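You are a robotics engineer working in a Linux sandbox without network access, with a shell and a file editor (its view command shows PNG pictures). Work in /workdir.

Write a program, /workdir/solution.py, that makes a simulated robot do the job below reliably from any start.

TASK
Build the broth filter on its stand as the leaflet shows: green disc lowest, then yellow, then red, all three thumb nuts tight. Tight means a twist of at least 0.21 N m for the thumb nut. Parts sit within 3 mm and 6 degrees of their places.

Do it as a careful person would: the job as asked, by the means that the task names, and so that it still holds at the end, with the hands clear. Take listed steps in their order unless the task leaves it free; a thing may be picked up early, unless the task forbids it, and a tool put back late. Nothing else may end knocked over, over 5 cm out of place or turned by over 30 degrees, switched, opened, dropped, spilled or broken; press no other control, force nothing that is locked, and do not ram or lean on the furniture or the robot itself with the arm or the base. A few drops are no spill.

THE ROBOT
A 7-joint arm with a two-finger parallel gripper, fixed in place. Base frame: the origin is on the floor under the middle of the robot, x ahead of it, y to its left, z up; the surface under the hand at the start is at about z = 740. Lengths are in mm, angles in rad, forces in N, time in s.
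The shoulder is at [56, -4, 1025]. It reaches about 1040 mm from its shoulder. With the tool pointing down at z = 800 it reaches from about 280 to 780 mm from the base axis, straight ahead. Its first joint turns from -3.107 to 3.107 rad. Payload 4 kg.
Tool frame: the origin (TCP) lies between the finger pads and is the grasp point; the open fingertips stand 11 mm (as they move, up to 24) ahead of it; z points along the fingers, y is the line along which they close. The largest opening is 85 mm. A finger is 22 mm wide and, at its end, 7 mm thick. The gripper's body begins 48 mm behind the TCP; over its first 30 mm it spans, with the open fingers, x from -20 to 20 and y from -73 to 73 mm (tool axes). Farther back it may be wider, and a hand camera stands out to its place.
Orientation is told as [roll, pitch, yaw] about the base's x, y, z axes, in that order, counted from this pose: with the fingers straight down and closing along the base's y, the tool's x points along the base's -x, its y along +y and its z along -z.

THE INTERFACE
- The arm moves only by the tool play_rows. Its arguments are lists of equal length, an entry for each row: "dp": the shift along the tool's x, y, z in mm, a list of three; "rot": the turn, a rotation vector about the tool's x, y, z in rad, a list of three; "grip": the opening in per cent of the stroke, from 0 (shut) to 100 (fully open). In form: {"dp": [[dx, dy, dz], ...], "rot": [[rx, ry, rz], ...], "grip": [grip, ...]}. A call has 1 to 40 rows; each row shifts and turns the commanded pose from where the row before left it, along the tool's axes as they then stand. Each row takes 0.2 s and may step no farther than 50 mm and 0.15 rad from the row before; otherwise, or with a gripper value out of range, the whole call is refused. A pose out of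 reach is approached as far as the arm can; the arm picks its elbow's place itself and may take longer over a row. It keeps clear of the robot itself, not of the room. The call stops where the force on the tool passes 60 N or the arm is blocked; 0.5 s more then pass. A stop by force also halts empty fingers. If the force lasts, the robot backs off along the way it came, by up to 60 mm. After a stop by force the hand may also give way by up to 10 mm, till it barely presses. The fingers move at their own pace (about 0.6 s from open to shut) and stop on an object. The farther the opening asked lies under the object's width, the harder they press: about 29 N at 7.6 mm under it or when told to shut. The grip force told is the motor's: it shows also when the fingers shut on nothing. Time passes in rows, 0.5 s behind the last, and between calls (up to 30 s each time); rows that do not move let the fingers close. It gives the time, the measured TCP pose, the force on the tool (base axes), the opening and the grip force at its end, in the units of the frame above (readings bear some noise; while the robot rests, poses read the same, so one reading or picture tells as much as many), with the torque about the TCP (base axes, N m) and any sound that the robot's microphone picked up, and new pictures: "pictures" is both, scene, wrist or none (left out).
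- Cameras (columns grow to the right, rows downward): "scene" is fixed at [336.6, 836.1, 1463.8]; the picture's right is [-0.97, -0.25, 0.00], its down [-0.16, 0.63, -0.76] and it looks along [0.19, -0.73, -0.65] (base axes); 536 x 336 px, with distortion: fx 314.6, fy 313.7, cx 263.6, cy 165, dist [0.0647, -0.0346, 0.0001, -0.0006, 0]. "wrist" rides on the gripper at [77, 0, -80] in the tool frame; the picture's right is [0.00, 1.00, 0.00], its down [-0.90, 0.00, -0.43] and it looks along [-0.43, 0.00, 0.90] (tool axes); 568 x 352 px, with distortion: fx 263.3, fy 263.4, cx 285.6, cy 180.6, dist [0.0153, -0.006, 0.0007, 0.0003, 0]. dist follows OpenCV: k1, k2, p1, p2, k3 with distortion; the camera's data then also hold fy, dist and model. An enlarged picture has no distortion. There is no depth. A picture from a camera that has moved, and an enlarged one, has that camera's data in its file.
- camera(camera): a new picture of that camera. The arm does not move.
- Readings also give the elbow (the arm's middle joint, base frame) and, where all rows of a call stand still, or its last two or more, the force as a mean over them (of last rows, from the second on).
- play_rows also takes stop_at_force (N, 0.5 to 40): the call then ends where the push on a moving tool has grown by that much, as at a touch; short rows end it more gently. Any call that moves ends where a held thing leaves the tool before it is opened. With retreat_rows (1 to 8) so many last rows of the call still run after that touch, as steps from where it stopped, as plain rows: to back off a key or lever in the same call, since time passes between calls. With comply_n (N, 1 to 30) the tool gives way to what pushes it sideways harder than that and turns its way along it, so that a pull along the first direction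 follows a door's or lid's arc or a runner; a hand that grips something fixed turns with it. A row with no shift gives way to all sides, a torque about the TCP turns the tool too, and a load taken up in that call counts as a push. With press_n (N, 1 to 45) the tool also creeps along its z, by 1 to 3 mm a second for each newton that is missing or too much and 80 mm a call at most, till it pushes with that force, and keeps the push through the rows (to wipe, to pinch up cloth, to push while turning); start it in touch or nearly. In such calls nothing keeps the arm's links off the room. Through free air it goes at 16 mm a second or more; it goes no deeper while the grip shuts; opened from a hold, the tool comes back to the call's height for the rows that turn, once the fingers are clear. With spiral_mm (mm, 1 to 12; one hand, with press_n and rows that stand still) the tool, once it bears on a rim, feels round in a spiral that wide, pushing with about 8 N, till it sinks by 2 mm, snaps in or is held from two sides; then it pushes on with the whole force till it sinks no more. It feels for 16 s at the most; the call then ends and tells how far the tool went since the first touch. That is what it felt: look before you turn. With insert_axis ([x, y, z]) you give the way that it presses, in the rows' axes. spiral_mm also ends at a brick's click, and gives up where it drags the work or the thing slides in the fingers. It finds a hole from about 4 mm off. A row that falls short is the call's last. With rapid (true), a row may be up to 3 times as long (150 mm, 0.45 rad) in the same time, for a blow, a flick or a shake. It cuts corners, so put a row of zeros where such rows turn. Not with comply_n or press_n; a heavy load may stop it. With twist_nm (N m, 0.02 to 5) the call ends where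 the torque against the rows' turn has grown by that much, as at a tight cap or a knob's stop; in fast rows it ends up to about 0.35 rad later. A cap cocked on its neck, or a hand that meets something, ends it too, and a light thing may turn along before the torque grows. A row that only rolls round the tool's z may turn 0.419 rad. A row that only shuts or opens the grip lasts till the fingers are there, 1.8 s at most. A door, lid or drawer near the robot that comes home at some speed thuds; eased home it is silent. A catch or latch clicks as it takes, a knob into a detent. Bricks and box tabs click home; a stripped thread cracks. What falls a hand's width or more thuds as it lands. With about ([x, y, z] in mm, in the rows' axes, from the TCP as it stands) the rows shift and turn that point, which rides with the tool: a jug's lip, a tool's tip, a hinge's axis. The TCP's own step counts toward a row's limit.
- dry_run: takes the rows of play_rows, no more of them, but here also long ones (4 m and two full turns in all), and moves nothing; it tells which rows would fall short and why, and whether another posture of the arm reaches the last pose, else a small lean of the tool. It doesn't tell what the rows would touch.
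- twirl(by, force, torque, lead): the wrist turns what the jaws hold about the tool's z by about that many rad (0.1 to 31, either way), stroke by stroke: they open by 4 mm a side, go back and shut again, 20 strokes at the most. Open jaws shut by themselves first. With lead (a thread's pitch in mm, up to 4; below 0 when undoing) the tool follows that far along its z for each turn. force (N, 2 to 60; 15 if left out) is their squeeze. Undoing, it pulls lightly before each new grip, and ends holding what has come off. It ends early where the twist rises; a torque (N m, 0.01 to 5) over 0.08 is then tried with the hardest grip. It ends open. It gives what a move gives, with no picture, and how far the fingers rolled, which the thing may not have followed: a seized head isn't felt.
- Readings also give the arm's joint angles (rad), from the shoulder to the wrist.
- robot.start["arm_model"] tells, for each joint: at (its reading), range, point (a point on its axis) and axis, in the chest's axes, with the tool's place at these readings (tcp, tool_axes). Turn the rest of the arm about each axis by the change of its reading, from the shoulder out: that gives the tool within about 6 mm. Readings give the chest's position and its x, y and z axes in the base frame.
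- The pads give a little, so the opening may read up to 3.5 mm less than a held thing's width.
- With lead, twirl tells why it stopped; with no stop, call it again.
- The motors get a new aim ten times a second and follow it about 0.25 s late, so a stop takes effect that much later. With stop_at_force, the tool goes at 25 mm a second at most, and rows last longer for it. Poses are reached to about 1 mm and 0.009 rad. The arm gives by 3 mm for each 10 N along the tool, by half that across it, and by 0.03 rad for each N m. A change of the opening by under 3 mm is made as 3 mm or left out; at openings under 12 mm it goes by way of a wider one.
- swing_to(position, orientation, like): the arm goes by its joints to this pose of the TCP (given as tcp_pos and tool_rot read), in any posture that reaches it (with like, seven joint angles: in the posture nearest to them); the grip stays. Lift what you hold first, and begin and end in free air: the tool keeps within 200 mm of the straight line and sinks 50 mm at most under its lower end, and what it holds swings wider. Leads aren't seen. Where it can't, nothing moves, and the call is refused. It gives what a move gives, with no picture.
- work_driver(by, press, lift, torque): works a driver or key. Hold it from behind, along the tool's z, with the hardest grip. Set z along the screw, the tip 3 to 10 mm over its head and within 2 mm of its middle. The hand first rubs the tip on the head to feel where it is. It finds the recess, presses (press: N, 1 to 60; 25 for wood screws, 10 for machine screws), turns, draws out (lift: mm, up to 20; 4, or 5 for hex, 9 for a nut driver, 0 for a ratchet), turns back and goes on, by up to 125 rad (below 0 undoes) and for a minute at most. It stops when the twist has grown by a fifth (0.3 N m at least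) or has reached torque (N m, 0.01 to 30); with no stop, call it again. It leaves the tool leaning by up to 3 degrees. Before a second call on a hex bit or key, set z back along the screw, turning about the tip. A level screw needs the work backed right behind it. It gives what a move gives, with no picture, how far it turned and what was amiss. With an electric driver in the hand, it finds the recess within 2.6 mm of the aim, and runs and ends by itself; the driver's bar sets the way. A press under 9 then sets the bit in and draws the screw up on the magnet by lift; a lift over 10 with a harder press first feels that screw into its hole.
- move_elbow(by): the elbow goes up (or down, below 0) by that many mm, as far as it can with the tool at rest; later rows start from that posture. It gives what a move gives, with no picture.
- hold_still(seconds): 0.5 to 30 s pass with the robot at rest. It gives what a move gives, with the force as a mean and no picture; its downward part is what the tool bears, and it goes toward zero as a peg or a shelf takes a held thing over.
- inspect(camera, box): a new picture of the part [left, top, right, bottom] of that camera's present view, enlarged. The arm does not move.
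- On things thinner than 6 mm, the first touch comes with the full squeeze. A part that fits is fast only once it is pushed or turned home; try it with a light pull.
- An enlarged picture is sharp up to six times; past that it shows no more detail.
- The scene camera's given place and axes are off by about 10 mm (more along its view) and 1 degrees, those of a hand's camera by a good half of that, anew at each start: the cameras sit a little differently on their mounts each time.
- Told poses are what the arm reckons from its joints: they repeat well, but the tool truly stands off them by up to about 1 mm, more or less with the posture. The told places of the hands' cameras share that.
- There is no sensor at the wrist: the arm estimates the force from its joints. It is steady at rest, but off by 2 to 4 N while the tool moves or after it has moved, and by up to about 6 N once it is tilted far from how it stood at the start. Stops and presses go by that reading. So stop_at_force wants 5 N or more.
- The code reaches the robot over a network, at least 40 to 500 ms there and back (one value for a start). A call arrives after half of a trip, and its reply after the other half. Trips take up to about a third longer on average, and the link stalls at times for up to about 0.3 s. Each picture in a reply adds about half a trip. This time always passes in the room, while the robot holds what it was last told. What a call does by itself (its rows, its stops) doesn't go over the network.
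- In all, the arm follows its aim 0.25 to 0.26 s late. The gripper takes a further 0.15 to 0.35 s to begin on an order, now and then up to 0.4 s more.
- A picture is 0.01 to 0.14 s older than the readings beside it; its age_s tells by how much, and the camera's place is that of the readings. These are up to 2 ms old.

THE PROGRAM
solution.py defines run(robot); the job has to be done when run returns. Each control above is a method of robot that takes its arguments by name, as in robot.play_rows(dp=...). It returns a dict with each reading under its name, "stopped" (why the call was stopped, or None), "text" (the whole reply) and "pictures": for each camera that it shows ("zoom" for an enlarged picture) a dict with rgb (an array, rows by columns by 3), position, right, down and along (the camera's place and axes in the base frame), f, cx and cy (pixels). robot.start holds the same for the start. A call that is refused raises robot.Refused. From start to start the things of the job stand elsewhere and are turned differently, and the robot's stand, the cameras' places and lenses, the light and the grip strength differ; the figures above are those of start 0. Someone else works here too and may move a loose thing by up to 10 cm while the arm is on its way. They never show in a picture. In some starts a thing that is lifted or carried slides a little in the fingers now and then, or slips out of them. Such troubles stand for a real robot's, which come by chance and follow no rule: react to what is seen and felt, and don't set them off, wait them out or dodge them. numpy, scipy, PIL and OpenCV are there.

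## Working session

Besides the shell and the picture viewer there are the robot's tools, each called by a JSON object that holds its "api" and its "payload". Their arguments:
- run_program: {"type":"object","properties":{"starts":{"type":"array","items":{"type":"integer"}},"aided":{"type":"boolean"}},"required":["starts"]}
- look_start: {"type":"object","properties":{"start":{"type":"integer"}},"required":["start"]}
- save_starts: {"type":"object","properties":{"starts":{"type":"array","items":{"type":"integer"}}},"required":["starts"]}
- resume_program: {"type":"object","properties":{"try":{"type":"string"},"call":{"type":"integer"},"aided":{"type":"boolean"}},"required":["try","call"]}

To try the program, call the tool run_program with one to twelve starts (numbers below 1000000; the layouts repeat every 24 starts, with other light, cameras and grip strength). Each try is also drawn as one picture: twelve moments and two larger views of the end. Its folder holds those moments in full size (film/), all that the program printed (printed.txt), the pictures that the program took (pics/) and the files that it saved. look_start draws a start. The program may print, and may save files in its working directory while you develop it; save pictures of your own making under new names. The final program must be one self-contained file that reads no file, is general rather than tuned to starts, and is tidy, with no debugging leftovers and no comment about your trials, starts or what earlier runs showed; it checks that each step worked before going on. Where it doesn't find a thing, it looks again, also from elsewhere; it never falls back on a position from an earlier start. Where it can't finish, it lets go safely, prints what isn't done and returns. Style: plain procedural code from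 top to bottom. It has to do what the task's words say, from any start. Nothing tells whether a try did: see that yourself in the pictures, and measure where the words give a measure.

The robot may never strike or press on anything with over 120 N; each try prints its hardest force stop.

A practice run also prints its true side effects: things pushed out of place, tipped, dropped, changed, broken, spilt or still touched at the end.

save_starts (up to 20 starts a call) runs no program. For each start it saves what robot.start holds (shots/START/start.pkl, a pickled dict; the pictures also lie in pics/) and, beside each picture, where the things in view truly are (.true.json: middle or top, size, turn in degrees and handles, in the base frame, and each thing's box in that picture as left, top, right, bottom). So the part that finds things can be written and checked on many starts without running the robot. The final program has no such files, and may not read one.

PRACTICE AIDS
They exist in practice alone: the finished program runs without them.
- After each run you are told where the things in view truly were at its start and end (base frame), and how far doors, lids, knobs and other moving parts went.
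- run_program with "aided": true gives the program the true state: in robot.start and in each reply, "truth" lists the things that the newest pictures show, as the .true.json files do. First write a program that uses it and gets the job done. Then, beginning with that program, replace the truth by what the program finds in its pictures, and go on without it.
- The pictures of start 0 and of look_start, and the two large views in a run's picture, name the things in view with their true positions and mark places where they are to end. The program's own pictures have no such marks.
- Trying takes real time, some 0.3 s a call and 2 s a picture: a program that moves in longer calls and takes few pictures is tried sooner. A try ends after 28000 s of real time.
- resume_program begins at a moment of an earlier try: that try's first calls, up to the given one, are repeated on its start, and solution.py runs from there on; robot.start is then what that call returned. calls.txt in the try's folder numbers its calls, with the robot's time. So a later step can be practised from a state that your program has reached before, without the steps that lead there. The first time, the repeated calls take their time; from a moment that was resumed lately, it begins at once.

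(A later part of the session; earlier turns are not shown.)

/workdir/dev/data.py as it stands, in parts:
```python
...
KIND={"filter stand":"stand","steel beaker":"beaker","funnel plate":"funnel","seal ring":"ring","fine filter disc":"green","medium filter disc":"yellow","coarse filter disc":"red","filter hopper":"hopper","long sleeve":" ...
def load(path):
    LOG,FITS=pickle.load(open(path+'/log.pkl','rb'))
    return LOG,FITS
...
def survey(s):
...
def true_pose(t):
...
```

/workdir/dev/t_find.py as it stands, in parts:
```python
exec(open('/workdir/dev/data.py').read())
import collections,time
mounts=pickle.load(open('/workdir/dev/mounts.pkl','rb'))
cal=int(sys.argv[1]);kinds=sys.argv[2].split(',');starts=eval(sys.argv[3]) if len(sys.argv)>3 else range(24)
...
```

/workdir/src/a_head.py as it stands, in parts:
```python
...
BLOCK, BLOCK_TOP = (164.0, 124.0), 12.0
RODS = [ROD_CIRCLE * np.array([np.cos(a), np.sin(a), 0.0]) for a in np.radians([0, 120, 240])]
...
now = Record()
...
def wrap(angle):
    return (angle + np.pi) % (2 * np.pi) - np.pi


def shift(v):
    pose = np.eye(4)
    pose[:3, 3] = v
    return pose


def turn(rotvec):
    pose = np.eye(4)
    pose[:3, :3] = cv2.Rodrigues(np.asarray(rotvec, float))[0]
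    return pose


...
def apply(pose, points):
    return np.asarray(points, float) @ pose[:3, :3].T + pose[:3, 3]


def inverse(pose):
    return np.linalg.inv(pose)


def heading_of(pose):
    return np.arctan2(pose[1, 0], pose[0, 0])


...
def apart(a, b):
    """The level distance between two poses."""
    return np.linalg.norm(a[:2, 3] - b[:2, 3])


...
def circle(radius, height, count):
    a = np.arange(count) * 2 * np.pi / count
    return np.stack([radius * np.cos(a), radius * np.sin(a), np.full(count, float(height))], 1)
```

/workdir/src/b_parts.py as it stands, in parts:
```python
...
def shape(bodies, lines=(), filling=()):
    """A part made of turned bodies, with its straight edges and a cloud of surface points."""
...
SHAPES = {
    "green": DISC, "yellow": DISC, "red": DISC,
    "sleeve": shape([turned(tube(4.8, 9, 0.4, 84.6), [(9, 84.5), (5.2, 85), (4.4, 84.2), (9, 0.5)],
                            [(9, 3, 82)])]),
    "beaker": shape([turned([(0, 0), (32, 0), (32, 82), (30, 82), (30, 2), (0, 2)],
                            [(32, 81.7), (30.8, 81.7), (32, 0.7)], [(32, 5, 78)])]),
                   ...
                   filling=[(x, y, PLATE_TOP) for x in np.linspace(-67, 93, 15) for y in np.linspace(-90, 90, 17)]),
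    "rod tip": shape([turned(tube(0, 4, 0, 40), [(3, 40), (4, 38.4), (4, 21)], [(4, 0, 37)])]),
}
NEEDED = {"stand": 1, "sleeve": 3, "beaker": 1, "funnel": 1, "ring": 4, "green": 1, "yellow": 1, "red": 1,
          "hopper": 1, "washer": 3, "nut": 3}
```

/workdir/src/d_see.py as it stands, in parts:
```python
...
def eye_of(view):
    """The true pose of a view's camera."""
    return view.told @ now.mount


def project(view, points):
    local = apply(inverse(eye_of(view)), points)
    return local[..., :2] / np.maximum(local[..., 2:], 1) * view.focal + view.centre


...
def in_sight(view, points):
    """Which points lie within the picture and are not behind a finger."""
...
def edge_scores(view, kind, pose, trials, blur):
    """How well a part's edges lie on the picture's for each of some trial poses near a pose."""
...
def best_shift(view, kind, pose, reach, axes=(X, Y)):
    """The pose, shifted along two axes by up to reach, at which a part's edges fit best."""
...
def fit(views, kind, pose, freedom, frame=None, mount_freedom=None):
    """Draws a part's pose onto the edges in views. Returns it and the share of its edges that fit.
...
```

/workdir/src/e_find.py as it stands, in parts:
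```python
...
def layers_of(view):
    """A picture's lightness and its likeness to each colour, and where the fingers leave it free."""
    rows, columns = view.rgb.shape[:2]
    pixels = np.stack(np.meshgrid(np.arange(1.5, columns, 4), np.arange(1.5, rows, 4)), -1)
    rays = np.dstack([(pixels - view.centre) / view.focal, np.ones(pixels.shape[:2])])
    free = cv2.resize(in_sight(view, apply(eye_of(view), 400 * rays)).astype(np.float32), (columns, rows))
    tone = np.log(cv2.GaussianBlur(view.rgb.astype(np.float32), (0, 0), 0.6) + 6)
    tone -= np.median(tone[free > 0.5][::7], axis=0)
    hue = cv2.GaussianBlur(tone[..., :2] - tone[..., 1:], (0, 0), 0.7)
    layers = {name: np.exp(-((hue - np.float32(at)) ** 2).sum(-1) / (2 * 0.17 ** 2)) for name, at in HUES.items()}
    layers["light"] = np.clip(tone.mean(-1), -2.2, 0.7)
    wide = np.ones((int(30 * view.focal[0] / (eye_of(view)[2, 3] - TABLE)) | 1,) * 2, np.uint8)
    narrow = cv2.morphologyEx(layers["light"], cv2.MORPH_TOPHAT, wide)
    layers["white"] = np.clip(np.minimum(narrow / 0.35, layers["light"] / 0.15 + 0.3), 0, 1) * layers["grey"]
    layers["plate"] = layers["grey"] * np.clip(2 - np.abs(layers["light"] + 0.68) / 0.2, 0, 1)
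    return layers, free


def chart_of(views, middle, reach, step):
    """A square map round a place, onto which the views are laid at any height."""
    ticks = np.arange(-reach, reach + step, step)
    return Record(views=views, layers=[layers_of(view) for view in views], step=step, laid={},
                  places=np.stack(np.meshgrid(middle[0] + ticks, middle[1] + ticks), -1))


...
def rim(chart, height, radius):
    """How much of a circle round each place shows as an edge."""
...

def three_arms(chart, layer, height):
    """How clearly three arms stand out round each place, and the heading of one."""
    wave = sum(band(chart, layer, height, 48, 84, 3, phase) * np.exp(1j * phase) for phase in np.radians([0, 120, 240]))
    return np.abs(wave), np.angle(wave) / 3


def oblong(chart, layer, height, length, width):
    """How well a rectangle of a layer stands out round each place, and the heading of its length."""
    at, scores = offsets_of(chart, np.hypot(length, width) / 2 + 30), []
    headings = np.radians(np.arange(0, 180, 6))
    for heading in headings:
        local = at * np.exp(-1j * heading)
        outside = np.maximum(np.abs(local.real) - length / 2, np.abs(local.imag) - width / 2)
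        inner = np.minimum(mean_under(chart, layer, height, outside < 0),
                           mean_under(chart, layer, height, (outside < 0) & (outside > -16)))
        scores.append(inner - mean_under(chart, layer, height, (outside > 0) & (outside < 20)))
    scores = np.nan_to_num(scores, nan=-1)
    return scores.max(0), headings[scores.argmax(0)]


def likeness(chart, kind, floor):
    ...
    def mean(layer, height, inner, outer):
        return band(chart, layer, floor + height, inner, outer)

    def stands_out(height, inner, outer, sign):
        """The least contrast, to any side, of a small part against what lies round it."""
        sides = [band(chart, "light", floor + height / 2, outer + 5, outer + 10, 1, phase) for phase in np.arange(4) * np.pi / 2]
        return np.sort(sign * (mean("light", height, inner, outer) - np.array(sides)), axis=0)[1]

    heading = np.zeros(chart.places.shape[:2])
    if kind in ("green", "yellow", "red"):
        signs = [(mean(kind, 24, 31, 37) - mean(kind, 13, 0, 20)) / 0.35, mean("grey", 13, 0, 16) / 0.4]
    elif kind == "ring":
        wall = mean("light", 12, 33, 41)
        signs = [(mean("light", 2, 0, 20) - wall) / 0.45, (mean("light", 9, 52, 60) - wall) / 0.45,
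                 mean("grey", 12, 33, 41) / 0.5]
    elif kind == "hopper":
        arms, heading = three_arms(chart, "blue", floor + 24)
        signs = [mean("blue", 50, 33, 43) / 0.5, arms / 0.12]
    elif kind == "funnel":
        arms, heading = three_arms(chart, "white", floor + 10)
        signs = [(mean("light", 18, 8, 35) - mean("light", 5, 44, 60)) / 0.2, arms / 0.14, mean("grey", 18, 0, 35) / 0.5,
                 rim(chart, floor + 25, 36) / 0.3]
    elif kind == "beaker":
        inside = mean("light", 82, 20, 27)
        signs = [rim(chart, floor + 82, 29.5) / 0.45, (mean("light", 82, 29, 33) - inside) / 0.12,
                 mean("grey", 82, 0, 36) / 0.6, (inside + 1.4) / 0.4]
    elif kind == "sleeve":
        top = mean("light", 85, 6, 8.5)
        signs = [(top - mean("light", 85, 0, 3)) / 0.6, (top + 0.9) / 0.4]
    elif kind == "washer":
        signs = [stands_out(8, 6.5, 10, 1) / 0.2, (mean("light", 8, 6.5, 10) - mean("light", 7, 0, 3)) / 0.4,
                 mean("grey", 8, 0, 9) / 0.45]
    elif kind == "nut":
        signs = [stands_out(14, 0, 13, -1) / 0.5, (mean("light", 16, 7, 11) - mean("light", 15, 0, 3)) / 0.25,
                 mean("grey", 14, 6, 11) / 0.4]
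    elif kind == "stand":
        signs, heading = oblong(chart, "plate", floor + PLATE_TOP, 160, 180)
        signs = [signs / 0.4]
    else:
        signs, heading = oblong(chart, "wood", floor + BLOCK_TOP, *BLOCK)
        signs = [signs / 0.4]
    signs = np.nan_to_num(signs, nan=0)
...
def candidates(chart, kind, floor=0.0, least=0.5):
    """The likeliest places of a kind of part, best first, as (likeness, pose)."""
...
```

```bash
cd /workdir && python - <<'EOF'
s=open('src/e_find.py').read()
s=s.replace('''        signs = [(mean("light", 18, 8, 35) - mean("light", 5, 44, 60)) / 0.2, arms / 0.14, mean("grey", 18, 0, 35) / 0.5,
                 rim(chart, floor + 25, 36) / 0.3]''','''        signs = [(mean("light", 18, 8, 35) - mean("light", 5, 44, 60)) / 0.2, arms / 0.14,
                 mean("grey", 18, 0, 35) / 0.5]''')
s+='''

def best_views(views, kind, pose, count):
    """Those views that show most of a part, nearest first."""
    cloud = apply(pose, SHAPES[kind].cloud)
    worth = [in_sight(view, cloud).mean() ** 3 * view.focal[0] / np.linalg.norm(eye_of(view)[:3, 3] - pose[:3, 3])
             for view in views]
    return [views[i] for i in np.argsort(worth)[::-1][:count] if worth[i] > 0.3 * max(worth)]


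def fit_standing(views, kind, pose, reach):
    """The pose of a part that stands upright within reach of a pose, and how well its edges fit."""
    spin = 0.1 if kind in ("funnel", "hopper", "stand") else 0
    if kind != "stand" or reach < 8:
        pose = best_shift(views[0], kind, pose, reach)
    for blur in (2.5, 1.0) if spin else ():
        trials = np.array([pose @ shift([x * blur, y * blur, 0]) @ turn(Z * a * blur / 70)
                           for x in range(-4, 5) for y in range(-4, 5) for a in range(-4, 5)])
        pose = trials[sum(edge_scores(view, kind, pose, trials, 0.7 * blur) for view in views).argmax()]
    return fit(views, kind, pose, [3, 3, 0.2, 0, 0, spin])


def is_taken(pose, radius, others):
    """Whether a round part at a pose would lie within one of some other things."""
    for other in others:
        local = apply(inverse(other.pose), pose[:3, 3])
        if other.kind == "block":
            inside = np.all(np.abs(local[:2]) < np.array(BLOCK) / 2 + radius * 0.3) and local[2] < BLOCK_TOP / 2
        else:
            gaps = np.linalg.norm(SHAPES[other.kind].cloud[:, :2] - local[:2], axis=1)
            inside = gaps.min() < 0.75 * radius or np.linalg.norm(local[:2]) < SHAPES[other.kind].bodies[0].outline[:, 0].max()
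        if inside:
            return True
    return False


def spot(chart, kind, known, count):
    """Up to count things of a kind that a chart shows besides the known ones."""
    block = [thing for thing in known if thing.kind == "block"]
    found = []
    for floor in (0.0, BLOCK_TOP) if block and kind in ("sleeve", "washer", "nut") else (0.0,):
        for score, pose in candidates(chart, kind, floor)[:60]:
            on_block = is_taken(shift(-Z * floor) @ pose, 0, block)
            if (not 250 < np.linalg.norm(pose[:2, 3]) < 980 or (floor > 0 and not on_block)
                    or is_taken(pose, SHAPES[kind].radius if kind in ("sleeve", "washer", "nut") else 30, known)):
                continue
            guesses = [pose @ turn(Z * half) @ shift(-X * 13) for half in (0, np.pi)] if kind == "stand" else [pose]
            for guess in guesses:
                views = best_views(chart.views, kind, guess, 3)
                guess, quality = fit_standing(views, kind, guess, 2 * chart.step + 2) if kind != "block" else (guess, 1)
                found.append(Record(kind=kind, pose=guess, seat=None, worth=score * quality, score=score, quality=quality))
            if len(found) >= count + 4:
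                break
    chosen = []
    for thing in sorted(found, key=lambda thing: -thing.worth):
        if len(chosen) < count and not is_taken(thing.pose, 14, chosen):
            chosen.append(thing)
    return chosen
'''
open('src/e_find.py','w').write(s)
s=open('src/b_parts.py').read()
s=s.replace('''    "rod tip":''','''    "block": shape([], filling=[(x, y, BLOCK_TOP) for x in np.linspace(-0.5, 0.5, 24) * BLOCK[0]
                                for y in np.linspace(-0.5, 0.5, 18) * BLOCK[1]]),
    "rod tip":''')
open('src/b_parts.py','w').write(s)
EOF
cat > dev/t_spot.py <<'EOF'
exec(open('/workdir/dev/data.py').read())
import collections,time
mounts=pickle.load(open('/workdir/dev/mounts.pkl','rb'))
starts=eval(sys.argv[1]);out={}
t0=time.time()
for s in starts:
    v,z,T,st=survey(s)
    now.mount=mounts[s];now.doubt=1.5
    ch=chart_of(v,[350,50],800,2.);co=chart_of(v,[350,50],800,5.)
    known=[];allf=[]
    for k in ['red','green','yellow','hopper','block','stand','ring','funnel','beaker','sleeve','nut','washer']:
        n=NEEDED.get(k,1)
        f=spot(co if k in('stand','block') else ch,k,known,n+2);known+=f[:n];allf+=[(t,i<n) for i,t in enumerate(f)]
    out[s]=[(t.kind,t.pose,t.score,t.quality,a) for t,a in allf]
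pickle.dump(out,open(sys.argv[2],'wb'))
print('t/start',(time.time()-t0)/len(starts))
EOF
cat > dev/t_rep.py <<'EOF'
exec(open('/workdir/dev/data.py').read())
import collections
mounts=pickle.load(open('/workdir/dev/mounts.pkl','rb'))
O={**pickle.load(open('/tmp/s0.pkl','rb')),**pickle.load(open('/tmp/s1.pkl','rb'))}
R=collections.defaultdict(lambda:([],[],[],[]));ims=[]
for s in sorted(O):
    v,z,T,st=survey(s);now.mount=mounts[s];P=[true_pose(t) for t in T if t['name'] in KIND]
    for k,p,sc,q,acc in O[s]:
        m=[pp for kk,pp in P if kk==k and apart(pp,p)<15]
        e=(round(float(sc*q),2),round(float(sc),2),s,p[:2,3].astype(int).tolist())
        if m:
            R[k][0].append(e[:3]);R[k][2].append(apart(m[0],p))
            n={'funnel':3,'hopper':3,'stand':1}.get(k,0)
            if n: R[k][3].append(abs(np.degrees(wrap(n*(heading_of(p)-heading_of(m[0])))/n)))
            if not acc: print('missed',k,e)
        elif k in('nut','washer','block') and acc: R[k+'?'][0].append(e)
        else:
            R[k][1].append(e)
            if acc: print('WRONG',k,e)
    c=[p for k,p,*_ in O[s] if k=='block'][0][:3,3]
    b=min(v,key=lambda x:abs(project(x,c)[0]-330));im=b.rgb[...,::-1].copy()
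    for k,p,sc,q,acc in O[s]:
        if k in('nut','washer'):
            u=project(b,p[:3,3]+Z*8).astype(int);cv2.circle(im,tuple(u.tolist()),11,((0,0,255) if k=='nut' else (0,255,0)) if acc else (255,0,0),1)
            cv2.putText(im,f'{sc*q:.2f}'[1:],(int(u[0])+10,int(u[1])),0,.33,(0,255,255),1)
    im=im[50:330,150:450].copy();cv2.putText(im,str(s),(5,20),0,.7,(0,255,255),2);ims.append(im)
cv2.imwrite('/tmp/m.png',np.vstack([np.hstack(ims[i:i+6]) for i in range(0,24,6)]))
for k,(a,b,d,h) in R.items():
    print(k,len(a),'true',sorted(a)[:4],'dist',np.percentile(d or [0],[50,100]).round(1),'head',np.percentile(h,[50,100]).round(1) if h else '','\n    false',sorted(b)[::-1][:3])
EOF
export OMP_NUM_THREADS=1 OPENBLAS_NUM_THREADS=1; (python dev/t_spot.py "range(12)" /tmp/s0.pkl & python dev/t_spot.py "range(12,24)" /tmp/s1.pkl; wait); python dev/t_rep.py
```

```text
t/start 20.45282769203186
t/start 20.532479484875996
WRONG sleeve (0.33, 1.13, 0, [422, 833])
WRONG sleeve (0.26, 0.77, 0, [493, 800])
WRONG sleeve (0.46, 1.24, 1, [458, 50])
WRONG sleeve (0.38, 1.23, 1, [-219, 819])
WRONG sleeve (0.36, 1.01, 2, [795, 459])
WRONG sleeve (0.3, 0.74, 2, [724, 612])
missed washer (0.79, 1.34, 2, [708, 16])
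WRONG sleeve (0.51, 1.27, 3, [491, 7])
WRONG sleeve (0.44, 0.94, 3, [880, 355])
missed washer (0.76, 1.36, 3, [543, -38])
WRONG sleeve (0.37, 1.24, 4, [-188, 786])
WRONG sleeve (0.31, 0.99, 4, [-115, 814])
missed washer (0.62, 1.28, 4, [347, 105])
WRONG funnel (0.31, 1.2, 5, [260, 222])
WRONG sleeve (0.27, 0.94, 5, [406, 196])
WRONG sleeve (0.26, 0.83, 5, [-66, 257])
missed washer (0.8, 1.35, 5, [824, 161])
WRONG funnel (0.27, 1.24, 6, [-145, 738])
WRONG sleeve (0.52, 1.04, 6, [861, 362])
WRONG sleeve (0.26, 0.86, 6, [890, 260])
missed washer (0.73, 1.35, 6, [666, 110])
WRONG sleeve (0.66, 1.25, 7, [499, 152])
WRONG sleeve (0.42, 1.1, 7, [-163, 823])
missed washer (0.74, 1.28, 7, [696, 80])
WRONG sleeve (0.34, 0.98, 8, [955, 219])
WRONG sleeve (0.33, 1.21, 8, [-222, 820])
WRONG sleeve (0.42, 1.22, 9, [922, 232])
WRONG sleeve (0.39, 0.99, 9, [71, 357])
missed washer (0.78, 1.33, 9, [579, -51])
WRONG sleeve (0.33, 1.14, 10, [-188, 789])
WRONG sleeve (0.32, 1.08, 10, [911, 205])
missed washer (0.72, 1.33, 10, [721, -104])
WRONG sleeve (0.43, 0.88, 11, [509, -44])
WRONG sleeve (0.33, 1.14, 11, [-158, 756])
WRONG sleeve (0.37, 1.23, 12, [377, 769])
WRONG sleeve (0.31, 1.05, 12, [774, -513])
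missed washer (0.79, 1.32, 12, [594, -540])
WRONG sleeve (0.41, 1.21, 13, [-148, 848])
WRONG sleeve (0.32, 1.12, 13, [839, 391])
missed washer (0.7, 1.35, 13, [362, 78])
WRONG funnel (0.24, 1.09, 14, [629, 493])
WRONG sleeve (0.27, 0.74, 14, [522, -13])
WRONG sleeve (0.25, 0.92, 14, [855, 365])
missed washer (0.68, 1.27, 14, [311, 245])
WRONG sleeve (0.29, 0.95, 15, [891, 343])
WRONG sleeve (0.27, 0.85, 15, [884, 308])
missed washer (0.81, 1.37, 15, [799, 118])
WRONG funnel (0.28, 1.29, 16, [-66, 795])
WRONG sleeve (0.32, 1.1, 16, [484, -23])
WRONG sleeve (0.3, 1.16, 16, [-221, 819])
missed washer (0.59, 1.11, 16, [789, 0])
WRONG sleeve (0.34, 1.08, 17, [374, 815])
WRONG sleeve (0.31, 1.22, 17, [376, 657])
WRONG sleeve (0.25, 0.87, 18, [672, 461])
WRONG sleeve (0.23, 0.83, 18, [902, 273])
WRONG sleeve (0.43, 1.21, 19, [-158, 821])
WRONG sleeve (0.35, 1.15, 19, [788, 500])
WRONG sleeve (0.3, 0.93, 20, [898, 340])
WRONG sleeve (0.29, 0.77, 20, [399, -25])
missed washer (0.76, 1.31, 20, [589, -7])
WRONG sleeve (0.35, 1.08, 21, [689, 658])
WRONG sleeve (0.23, 0.81, 21, [819, 149])
missed washer (0.66, 1.14, 21, [695, 121])
WRONG sleeve (0.6, 1.27, 22, [489, 6])
WRONG sleeve (0.4, 1.25, 22, [-162, 759])
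missed washer (0.72, 1.3, 22, [564, -85])
WRONG sleeve (0.35, 1.2, 23, [927, 222])
WRONG sleeve (0.29, 1.07, 23, [-159, 758])
missed washer (0.77, 1.29, 23, [736, -8])
missed washer (0.76, 1.32, 23, [640, -137])
red 24 true [(0.37, 0.83, 17), (0.42, 1.26, 23), (0.43, 1.26, 11), (0.45, 1.24, 21)] dist [1.  4.2] head  
    false []
green 24 true [(0.42, 1.27, 17), (0.47, 1.31, 16), (0.52, 1.31, 23), (0.53, 1.29, 0)] dist [0.9 3.8] head  
    false []
yellow 24 true [(0.47, 1.27, 21), (0.7, 1.31, 18), (0.71, 1.3, 0), (0.75, 1.28, 17)] dist [0.8 3.8] head  
    false []
hopper 24 true [(0.47, 1.15, 17), (0.48, 1.09, 0), (0.48, 1.17, 21), (0.49, 1.03, 14)] dist [1.  1.5] head [0.1 0.6] 
    false []
block? 24 true [(1.26, 1.26, 6, [545, 120]), (1.26, 1.26, 8, [650, 60]), (1.26, 1.26, 15, [640, 120]), (1.27, 1.27, 0, [460, -305])] dist [0. 0.] head  
    false []
block 0 true [] dist [0. 0.] head  
    false [(1.09, 1.09, 11, [-135, 805]), (1.02, 1.02, 23, [-135, 805]), (1.01, 1.01, 22, [-135, 805])]
stand 24 true [(0.47, 1.26, 7), (0.51, 1.24, 22), (0.51, 1.27, 18), (0.53, 1.22, 21)] dist [1.8 4.4] head [0.2 0.7] 
    false [(0.16, 0.6, 21, [254, 269]), (0.15, 0.59, 7, [-58, 778]), (0.15, 0.57, 10, [65, 727])]
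ring 96 true [(0.47, 1.37, 10), (0.48, 1.36, 17), (0.51, 1.34, 11), (0.54, 1.34, 8)] dist [0.7 6.3] head  
    false [(0.3, 0.77, 1, [425, 105]), (0.3, 0.65, 9, [502, 79]), (0.27, 0.63, 11, [500, 14])]
funnel 20 true [(0.45, 0.89, 21), (0.47, 0.91, 18), (0.48, 0.95, 0), (0.5, 0.86, 1)] dist [1.1 2.1] head [0.2 0.5] 
    false [(0.33, 1.3, 15, [938, 255]), (0.33, 1.29, 1, [930, 215]), (0.31, 1.31, 23, [273, 204])]
beaker 24 true [(0.51, 1.25, 23), (0.51, 1.26, 0), (0.52, 1.26, 2), (0.53, 1.26, 18)] dist [2.2 3.4] head  
    false [(0.37, 1.03, 3, [707, 654]), (0.35, 1.15, 17, [337, 366]), (0.33, 1.03, 22, [16, 518])]
sleeve 24 true [(0.5, 1.23, 18), (0.51, 1.17, 17), (0.54, 1.24, 0), (0.56, 1.24, 16)] dist [1.3 2.2] head  
    false [(0.66, 1.25, 7, [499, 152]), (0.6, 1.27, 22, [489, 6]), (0.52, 1.04, 6, [861, 362])]
nut? 70 true [(0.38, 1.22, 14, [-380, 263]), (0.43, 1.39, 12, [240, -152]), (0.44, 1.21, 22, [291, -82]), (0.45, 1.0, 17, [498, 372])] dist [0. 0.] head  
    false []
nut 2 true [(0.54, 1.25, 0), (0.66, 1.26, 13)] dist [1.7 2.1] head  
    false [(0.53, 1.3, 21, [275, -115]), (0.53, 1.22, 21, [290, 79]), (0.48, 1.3, 13, [183, 216])]
washer 48 true [(0.59, 1.11, 16), (0.62, 1.28, 4), (0.66, 1.14, 21), (0.68, 1.27, 14)] dist [1.1 2.9] head  
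    false [(0.8, 1.29, 2, [379, 198]), (0.79, 1.33, 15, [509, 62]), (0.79, 1.29, 3, [390, 96])]
washer? 42 true [(0.68, 1.29, 21, [422, -64]), (0.69, 1.29, 16, [450, 40]), (0.7, 1.26, 17, [323, -392]), (0.7, 1.3, 21, [419, 66])] dist [0. 0.] head  
    false []
```

View /tmp/m.png

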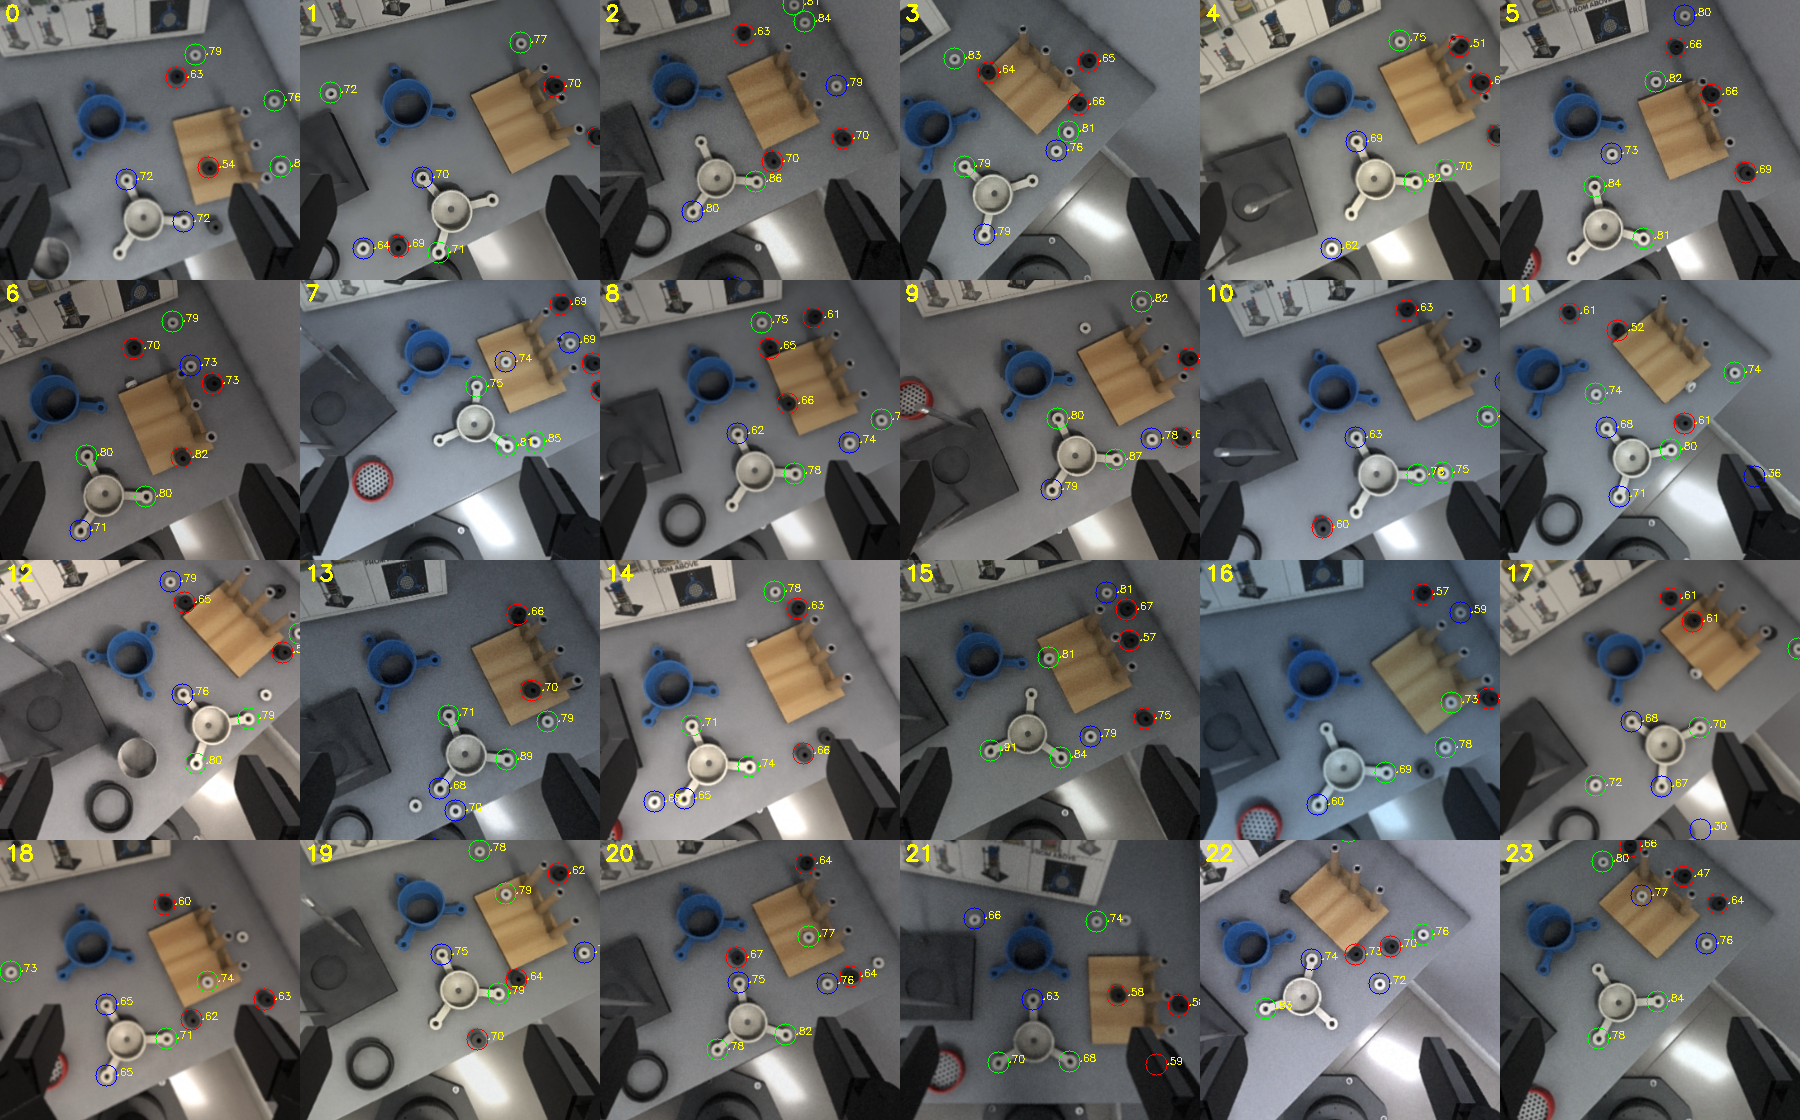

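```bash
cd /workdir && python - <<'EOF'
import re
s=open('src/e_find.py').read()
a=s.index('def three_arms(');b=s.index('def oblong(')
s=s[:a]+'''def three_ears(chart, ear):
    """From a map of single ears: the weakest of three round each place, and the heading of one."""
    headings, scores = np.radians(np.arange(0, 120, 2)), []
    ear = cv2.dilate(np.nan_to_num(ear, nan=0).astype(np.float32), np.ones((3, 3), np.uint8))
    for heading in headings:
        steps = np.round(apply(turn(Z * heading), RODS) / chart.step).astype(int)
        scores.append(np.min([np.roll(ear, (-y, -x), (0, 1)) for x, y, _ in steps], axis=0))
    return np.max(scores, axis=0), headings[np.argmax(scores, axis=0)]


'''+s[b:]
s=s.replace('''        arms, heading = three_arms(chart, "blue", floor + 24)
        signs = [mean("blue", 50, 33, 43) / 0.5, arms / 0.12]''','''        ear, heading = three_ears(chart, mean("blue", 24, 6, 11))
        signs = [mean("blue", 50, 33, 43) / 0.5, ear / 0.35]''')
s=s.replace('''        arms, heading = three_arms(chart, "white", floor + 10)
        signs = [(mean("light", 18, 8, 35) - mean("light", 5, 44, 60)) / 0.2, arms / 0.14,
                 mean("grey", 18, 0, 35) / 0.5]''','''        ear, heading = three_ears(chart, mean("light", 11, 6.5, 10.5) - mean("light", 10, 0, 3.5))
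        signs = [ear / 0.35, (mean("light", 18, 8, 35) - mean("light", 5, 44, 60)) / 0.2]''')
a=s.index('    wide = np.ones(');b=s.index('    layers["plate"]')
s=s[:a]+s[b:]
s=s.replace("signs = [stands_out(14, 0, 13, -1) / 0.5, (mean(\"light\", 16, 7, 11) - mean(\"light\", 15, 0, 3)) / 0.25,","signs = [(mean(\"light\", 16, 7, 11) - mean(\"light\", 15, 0, 3)) / 0.3, stands_out(14, 0, 13, -1) / 0.35,")
s=s.replace('''            gaps = np.linalg.norm(SHAPES[other.kind].cloud[:, :2] - local[:2], axis=1)
            inside = gaps.min() < 0.75 * radius or np.linalg.norm(local[:2]) < SHAPES[other.kind].bodies[0].outline[:, 0].max()''','''            part = SHAPES[other.kind]
            inside = (np.linalg.norm(part.cloud[:, :2] - local[:2], axis=1).min() < 0.75 * radius
                      or any(np.linalg.norm((local - b.at)[:2]) < b.outline[:, 0].max() for b in part.bodies))''')
s=s.replace('''        for score, pose in candidates(chart, kind, floor)[:60]:''','''        enough = len(found) + count + 4
        for score, pose in candidates(chart, kind, floor):''').replace("if len(found) >= count + 4:","if len(found) >= enough:")
open('src/e_find.py','w').write(s)
s=open('dev/t_rep.py').read()
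s=s.replace("if not acc: print('missed',k,e)","if not acc: R[k+' missed'][0].append(e)").replace("if acc: print('WRONG',k,e)","if acc: R[k+' WRONG'][0].append(e)")
open('dev/t_rep.py','w').write(s)
s=open('dev/t_spot.py').read()
s=s.replace("['red','green','yellow','hopper','block','stand','ring','funnel','beaker','sleeve','nut','washer']","['red','green','yellow','hopper','funnel','block','stand','ring','beaker','sleeve','nut','washer']")
open('dev/t_spot.py','w').write(s)
EOF
export OMP_NUM_THREADS=1 OPENBLAS_NUM_THREADS=1; (python dev/t_spot.py "range(12)" /tmp/s0.pkl & python dev/t_spot.py "range(12,24)" /tmp/s1.pkl; wait); python dev/t_rep.py | grep -A1 -E "^(hopper|funnel|sleeve|nut|washer|.*WRONG|.*missed)"
```

```text
t/start 20.009684840838116
t/start 20.041623612244923
hopper 24 true [(0.34, 0.77, 0), (0.47, 1.16, 21), (0.48, 1.22, 18), (0.5, 1.22, 17)] dist [1.1 1.5] head [0.2 0.6] 
    false []
funnel 23 true [(0.48, 0.86, 14), (0.49, 0.83, 5), (0.49, 0.95, 16), (0.5, 0.97, 18)] dist [1. 2.] head [0.2 0.6] 
    false [(0.32, 1.13, 6, [331, 125]), (0.25, 1.1, 16, [-92, 694]), (0.24, 1.12, 5, [-129, 733])]
--
sleeve 72 true [(0.43, 1.07, 18), (0.45, 1.13, 18), (0.47, 1.06, 17), (0.47, 1.22, 0)] dist [1.2 2.3] head  
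    false [(0.52, 1.04, 6, [861, 362]), (0.46, 1.24, 1, [458, 50]), (0.44, 0.94, 3, [880, 355])]
nut 3 true [(0.59, 1.38, 0), (0.72, 1.37, 13), (0.77, 1.46, 0)] dist [2.  2.1] head  
    false [(0.6, 1.4, 6, [-375, 262]), (0.54, 1.3, 21, [287, -101]), (0.53, 1.28, 16, [53, 723])]
nut? 69 true [(0.42, 1.2, 22, [-1, 657]), (0.48, 1.31, 10, [182, 222]), (0.52, 1.24, 4, [792, -2]), (0.53, 1.29, 13, [182, 222])] dist [0. 0.] head  
    false []
washer 54 true [(0.38, 0.66, 18), (0.52, 1.09, 17), (0.59, 1.11, 16), (0.62, 1.28, 4)] dist [1.1 2.9] head  
    false [(0.43, 1.21, 13, [-350, 231]), (0.31, 0.77, 1, [683, 5]), (0.3, 0.83, 4, [167, 208])]
washer? 17 true [(0.17, 0.61, 11, [159, 209]), (0.57, 0.98, 21, [694, -181]), (0.64, 1.27, 1, [303, 223]), (0.69, 1.22, 7, [787, -34])] dist [0. 0.] head  
    false []
funnel WRONG 1 true [(0.32, 1.13, 6, [331, 125])] dist [0. 0.] head  
    false []
```

```bash
cd /workdir && python - <<'EOF'
s=open('src/e_find.py').read()
s=s.replace('''        ear, heading = three_ears(chart, mean("light", 11, 6.5, 10.5) - mean("light", 10, 0, 3.5))
        signs = [ear / 0.35,''','''        top = mean("light", 11, 6.5, 10.5)
        ear, heading = three_ears(chart, top - np.maximum(mean("light", 10, 0, 3.5), mean("light", 4, 16, 21)))
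        signs = [ear / 0.2,''')
open('src/e_find.py','w').write(s)
EOF
python dev/t_find.py 1 funnel
```

```text
funnel true [(0.73, 5), (0.75, 6), (0.78, 14), (0.92, 16), (0.93, 1)] med 1.01 dist [3.7 5.8] head [1. 2.] 
    false [(0.48, 13, [-68, 662]), (0.48, 13, [-70, 662]), (0.47, 11, [-2, 586]), (0.47, 11, [-2, 584]), (0.47, 11, [-2, 582])]
t/start 1.39912948012352
```

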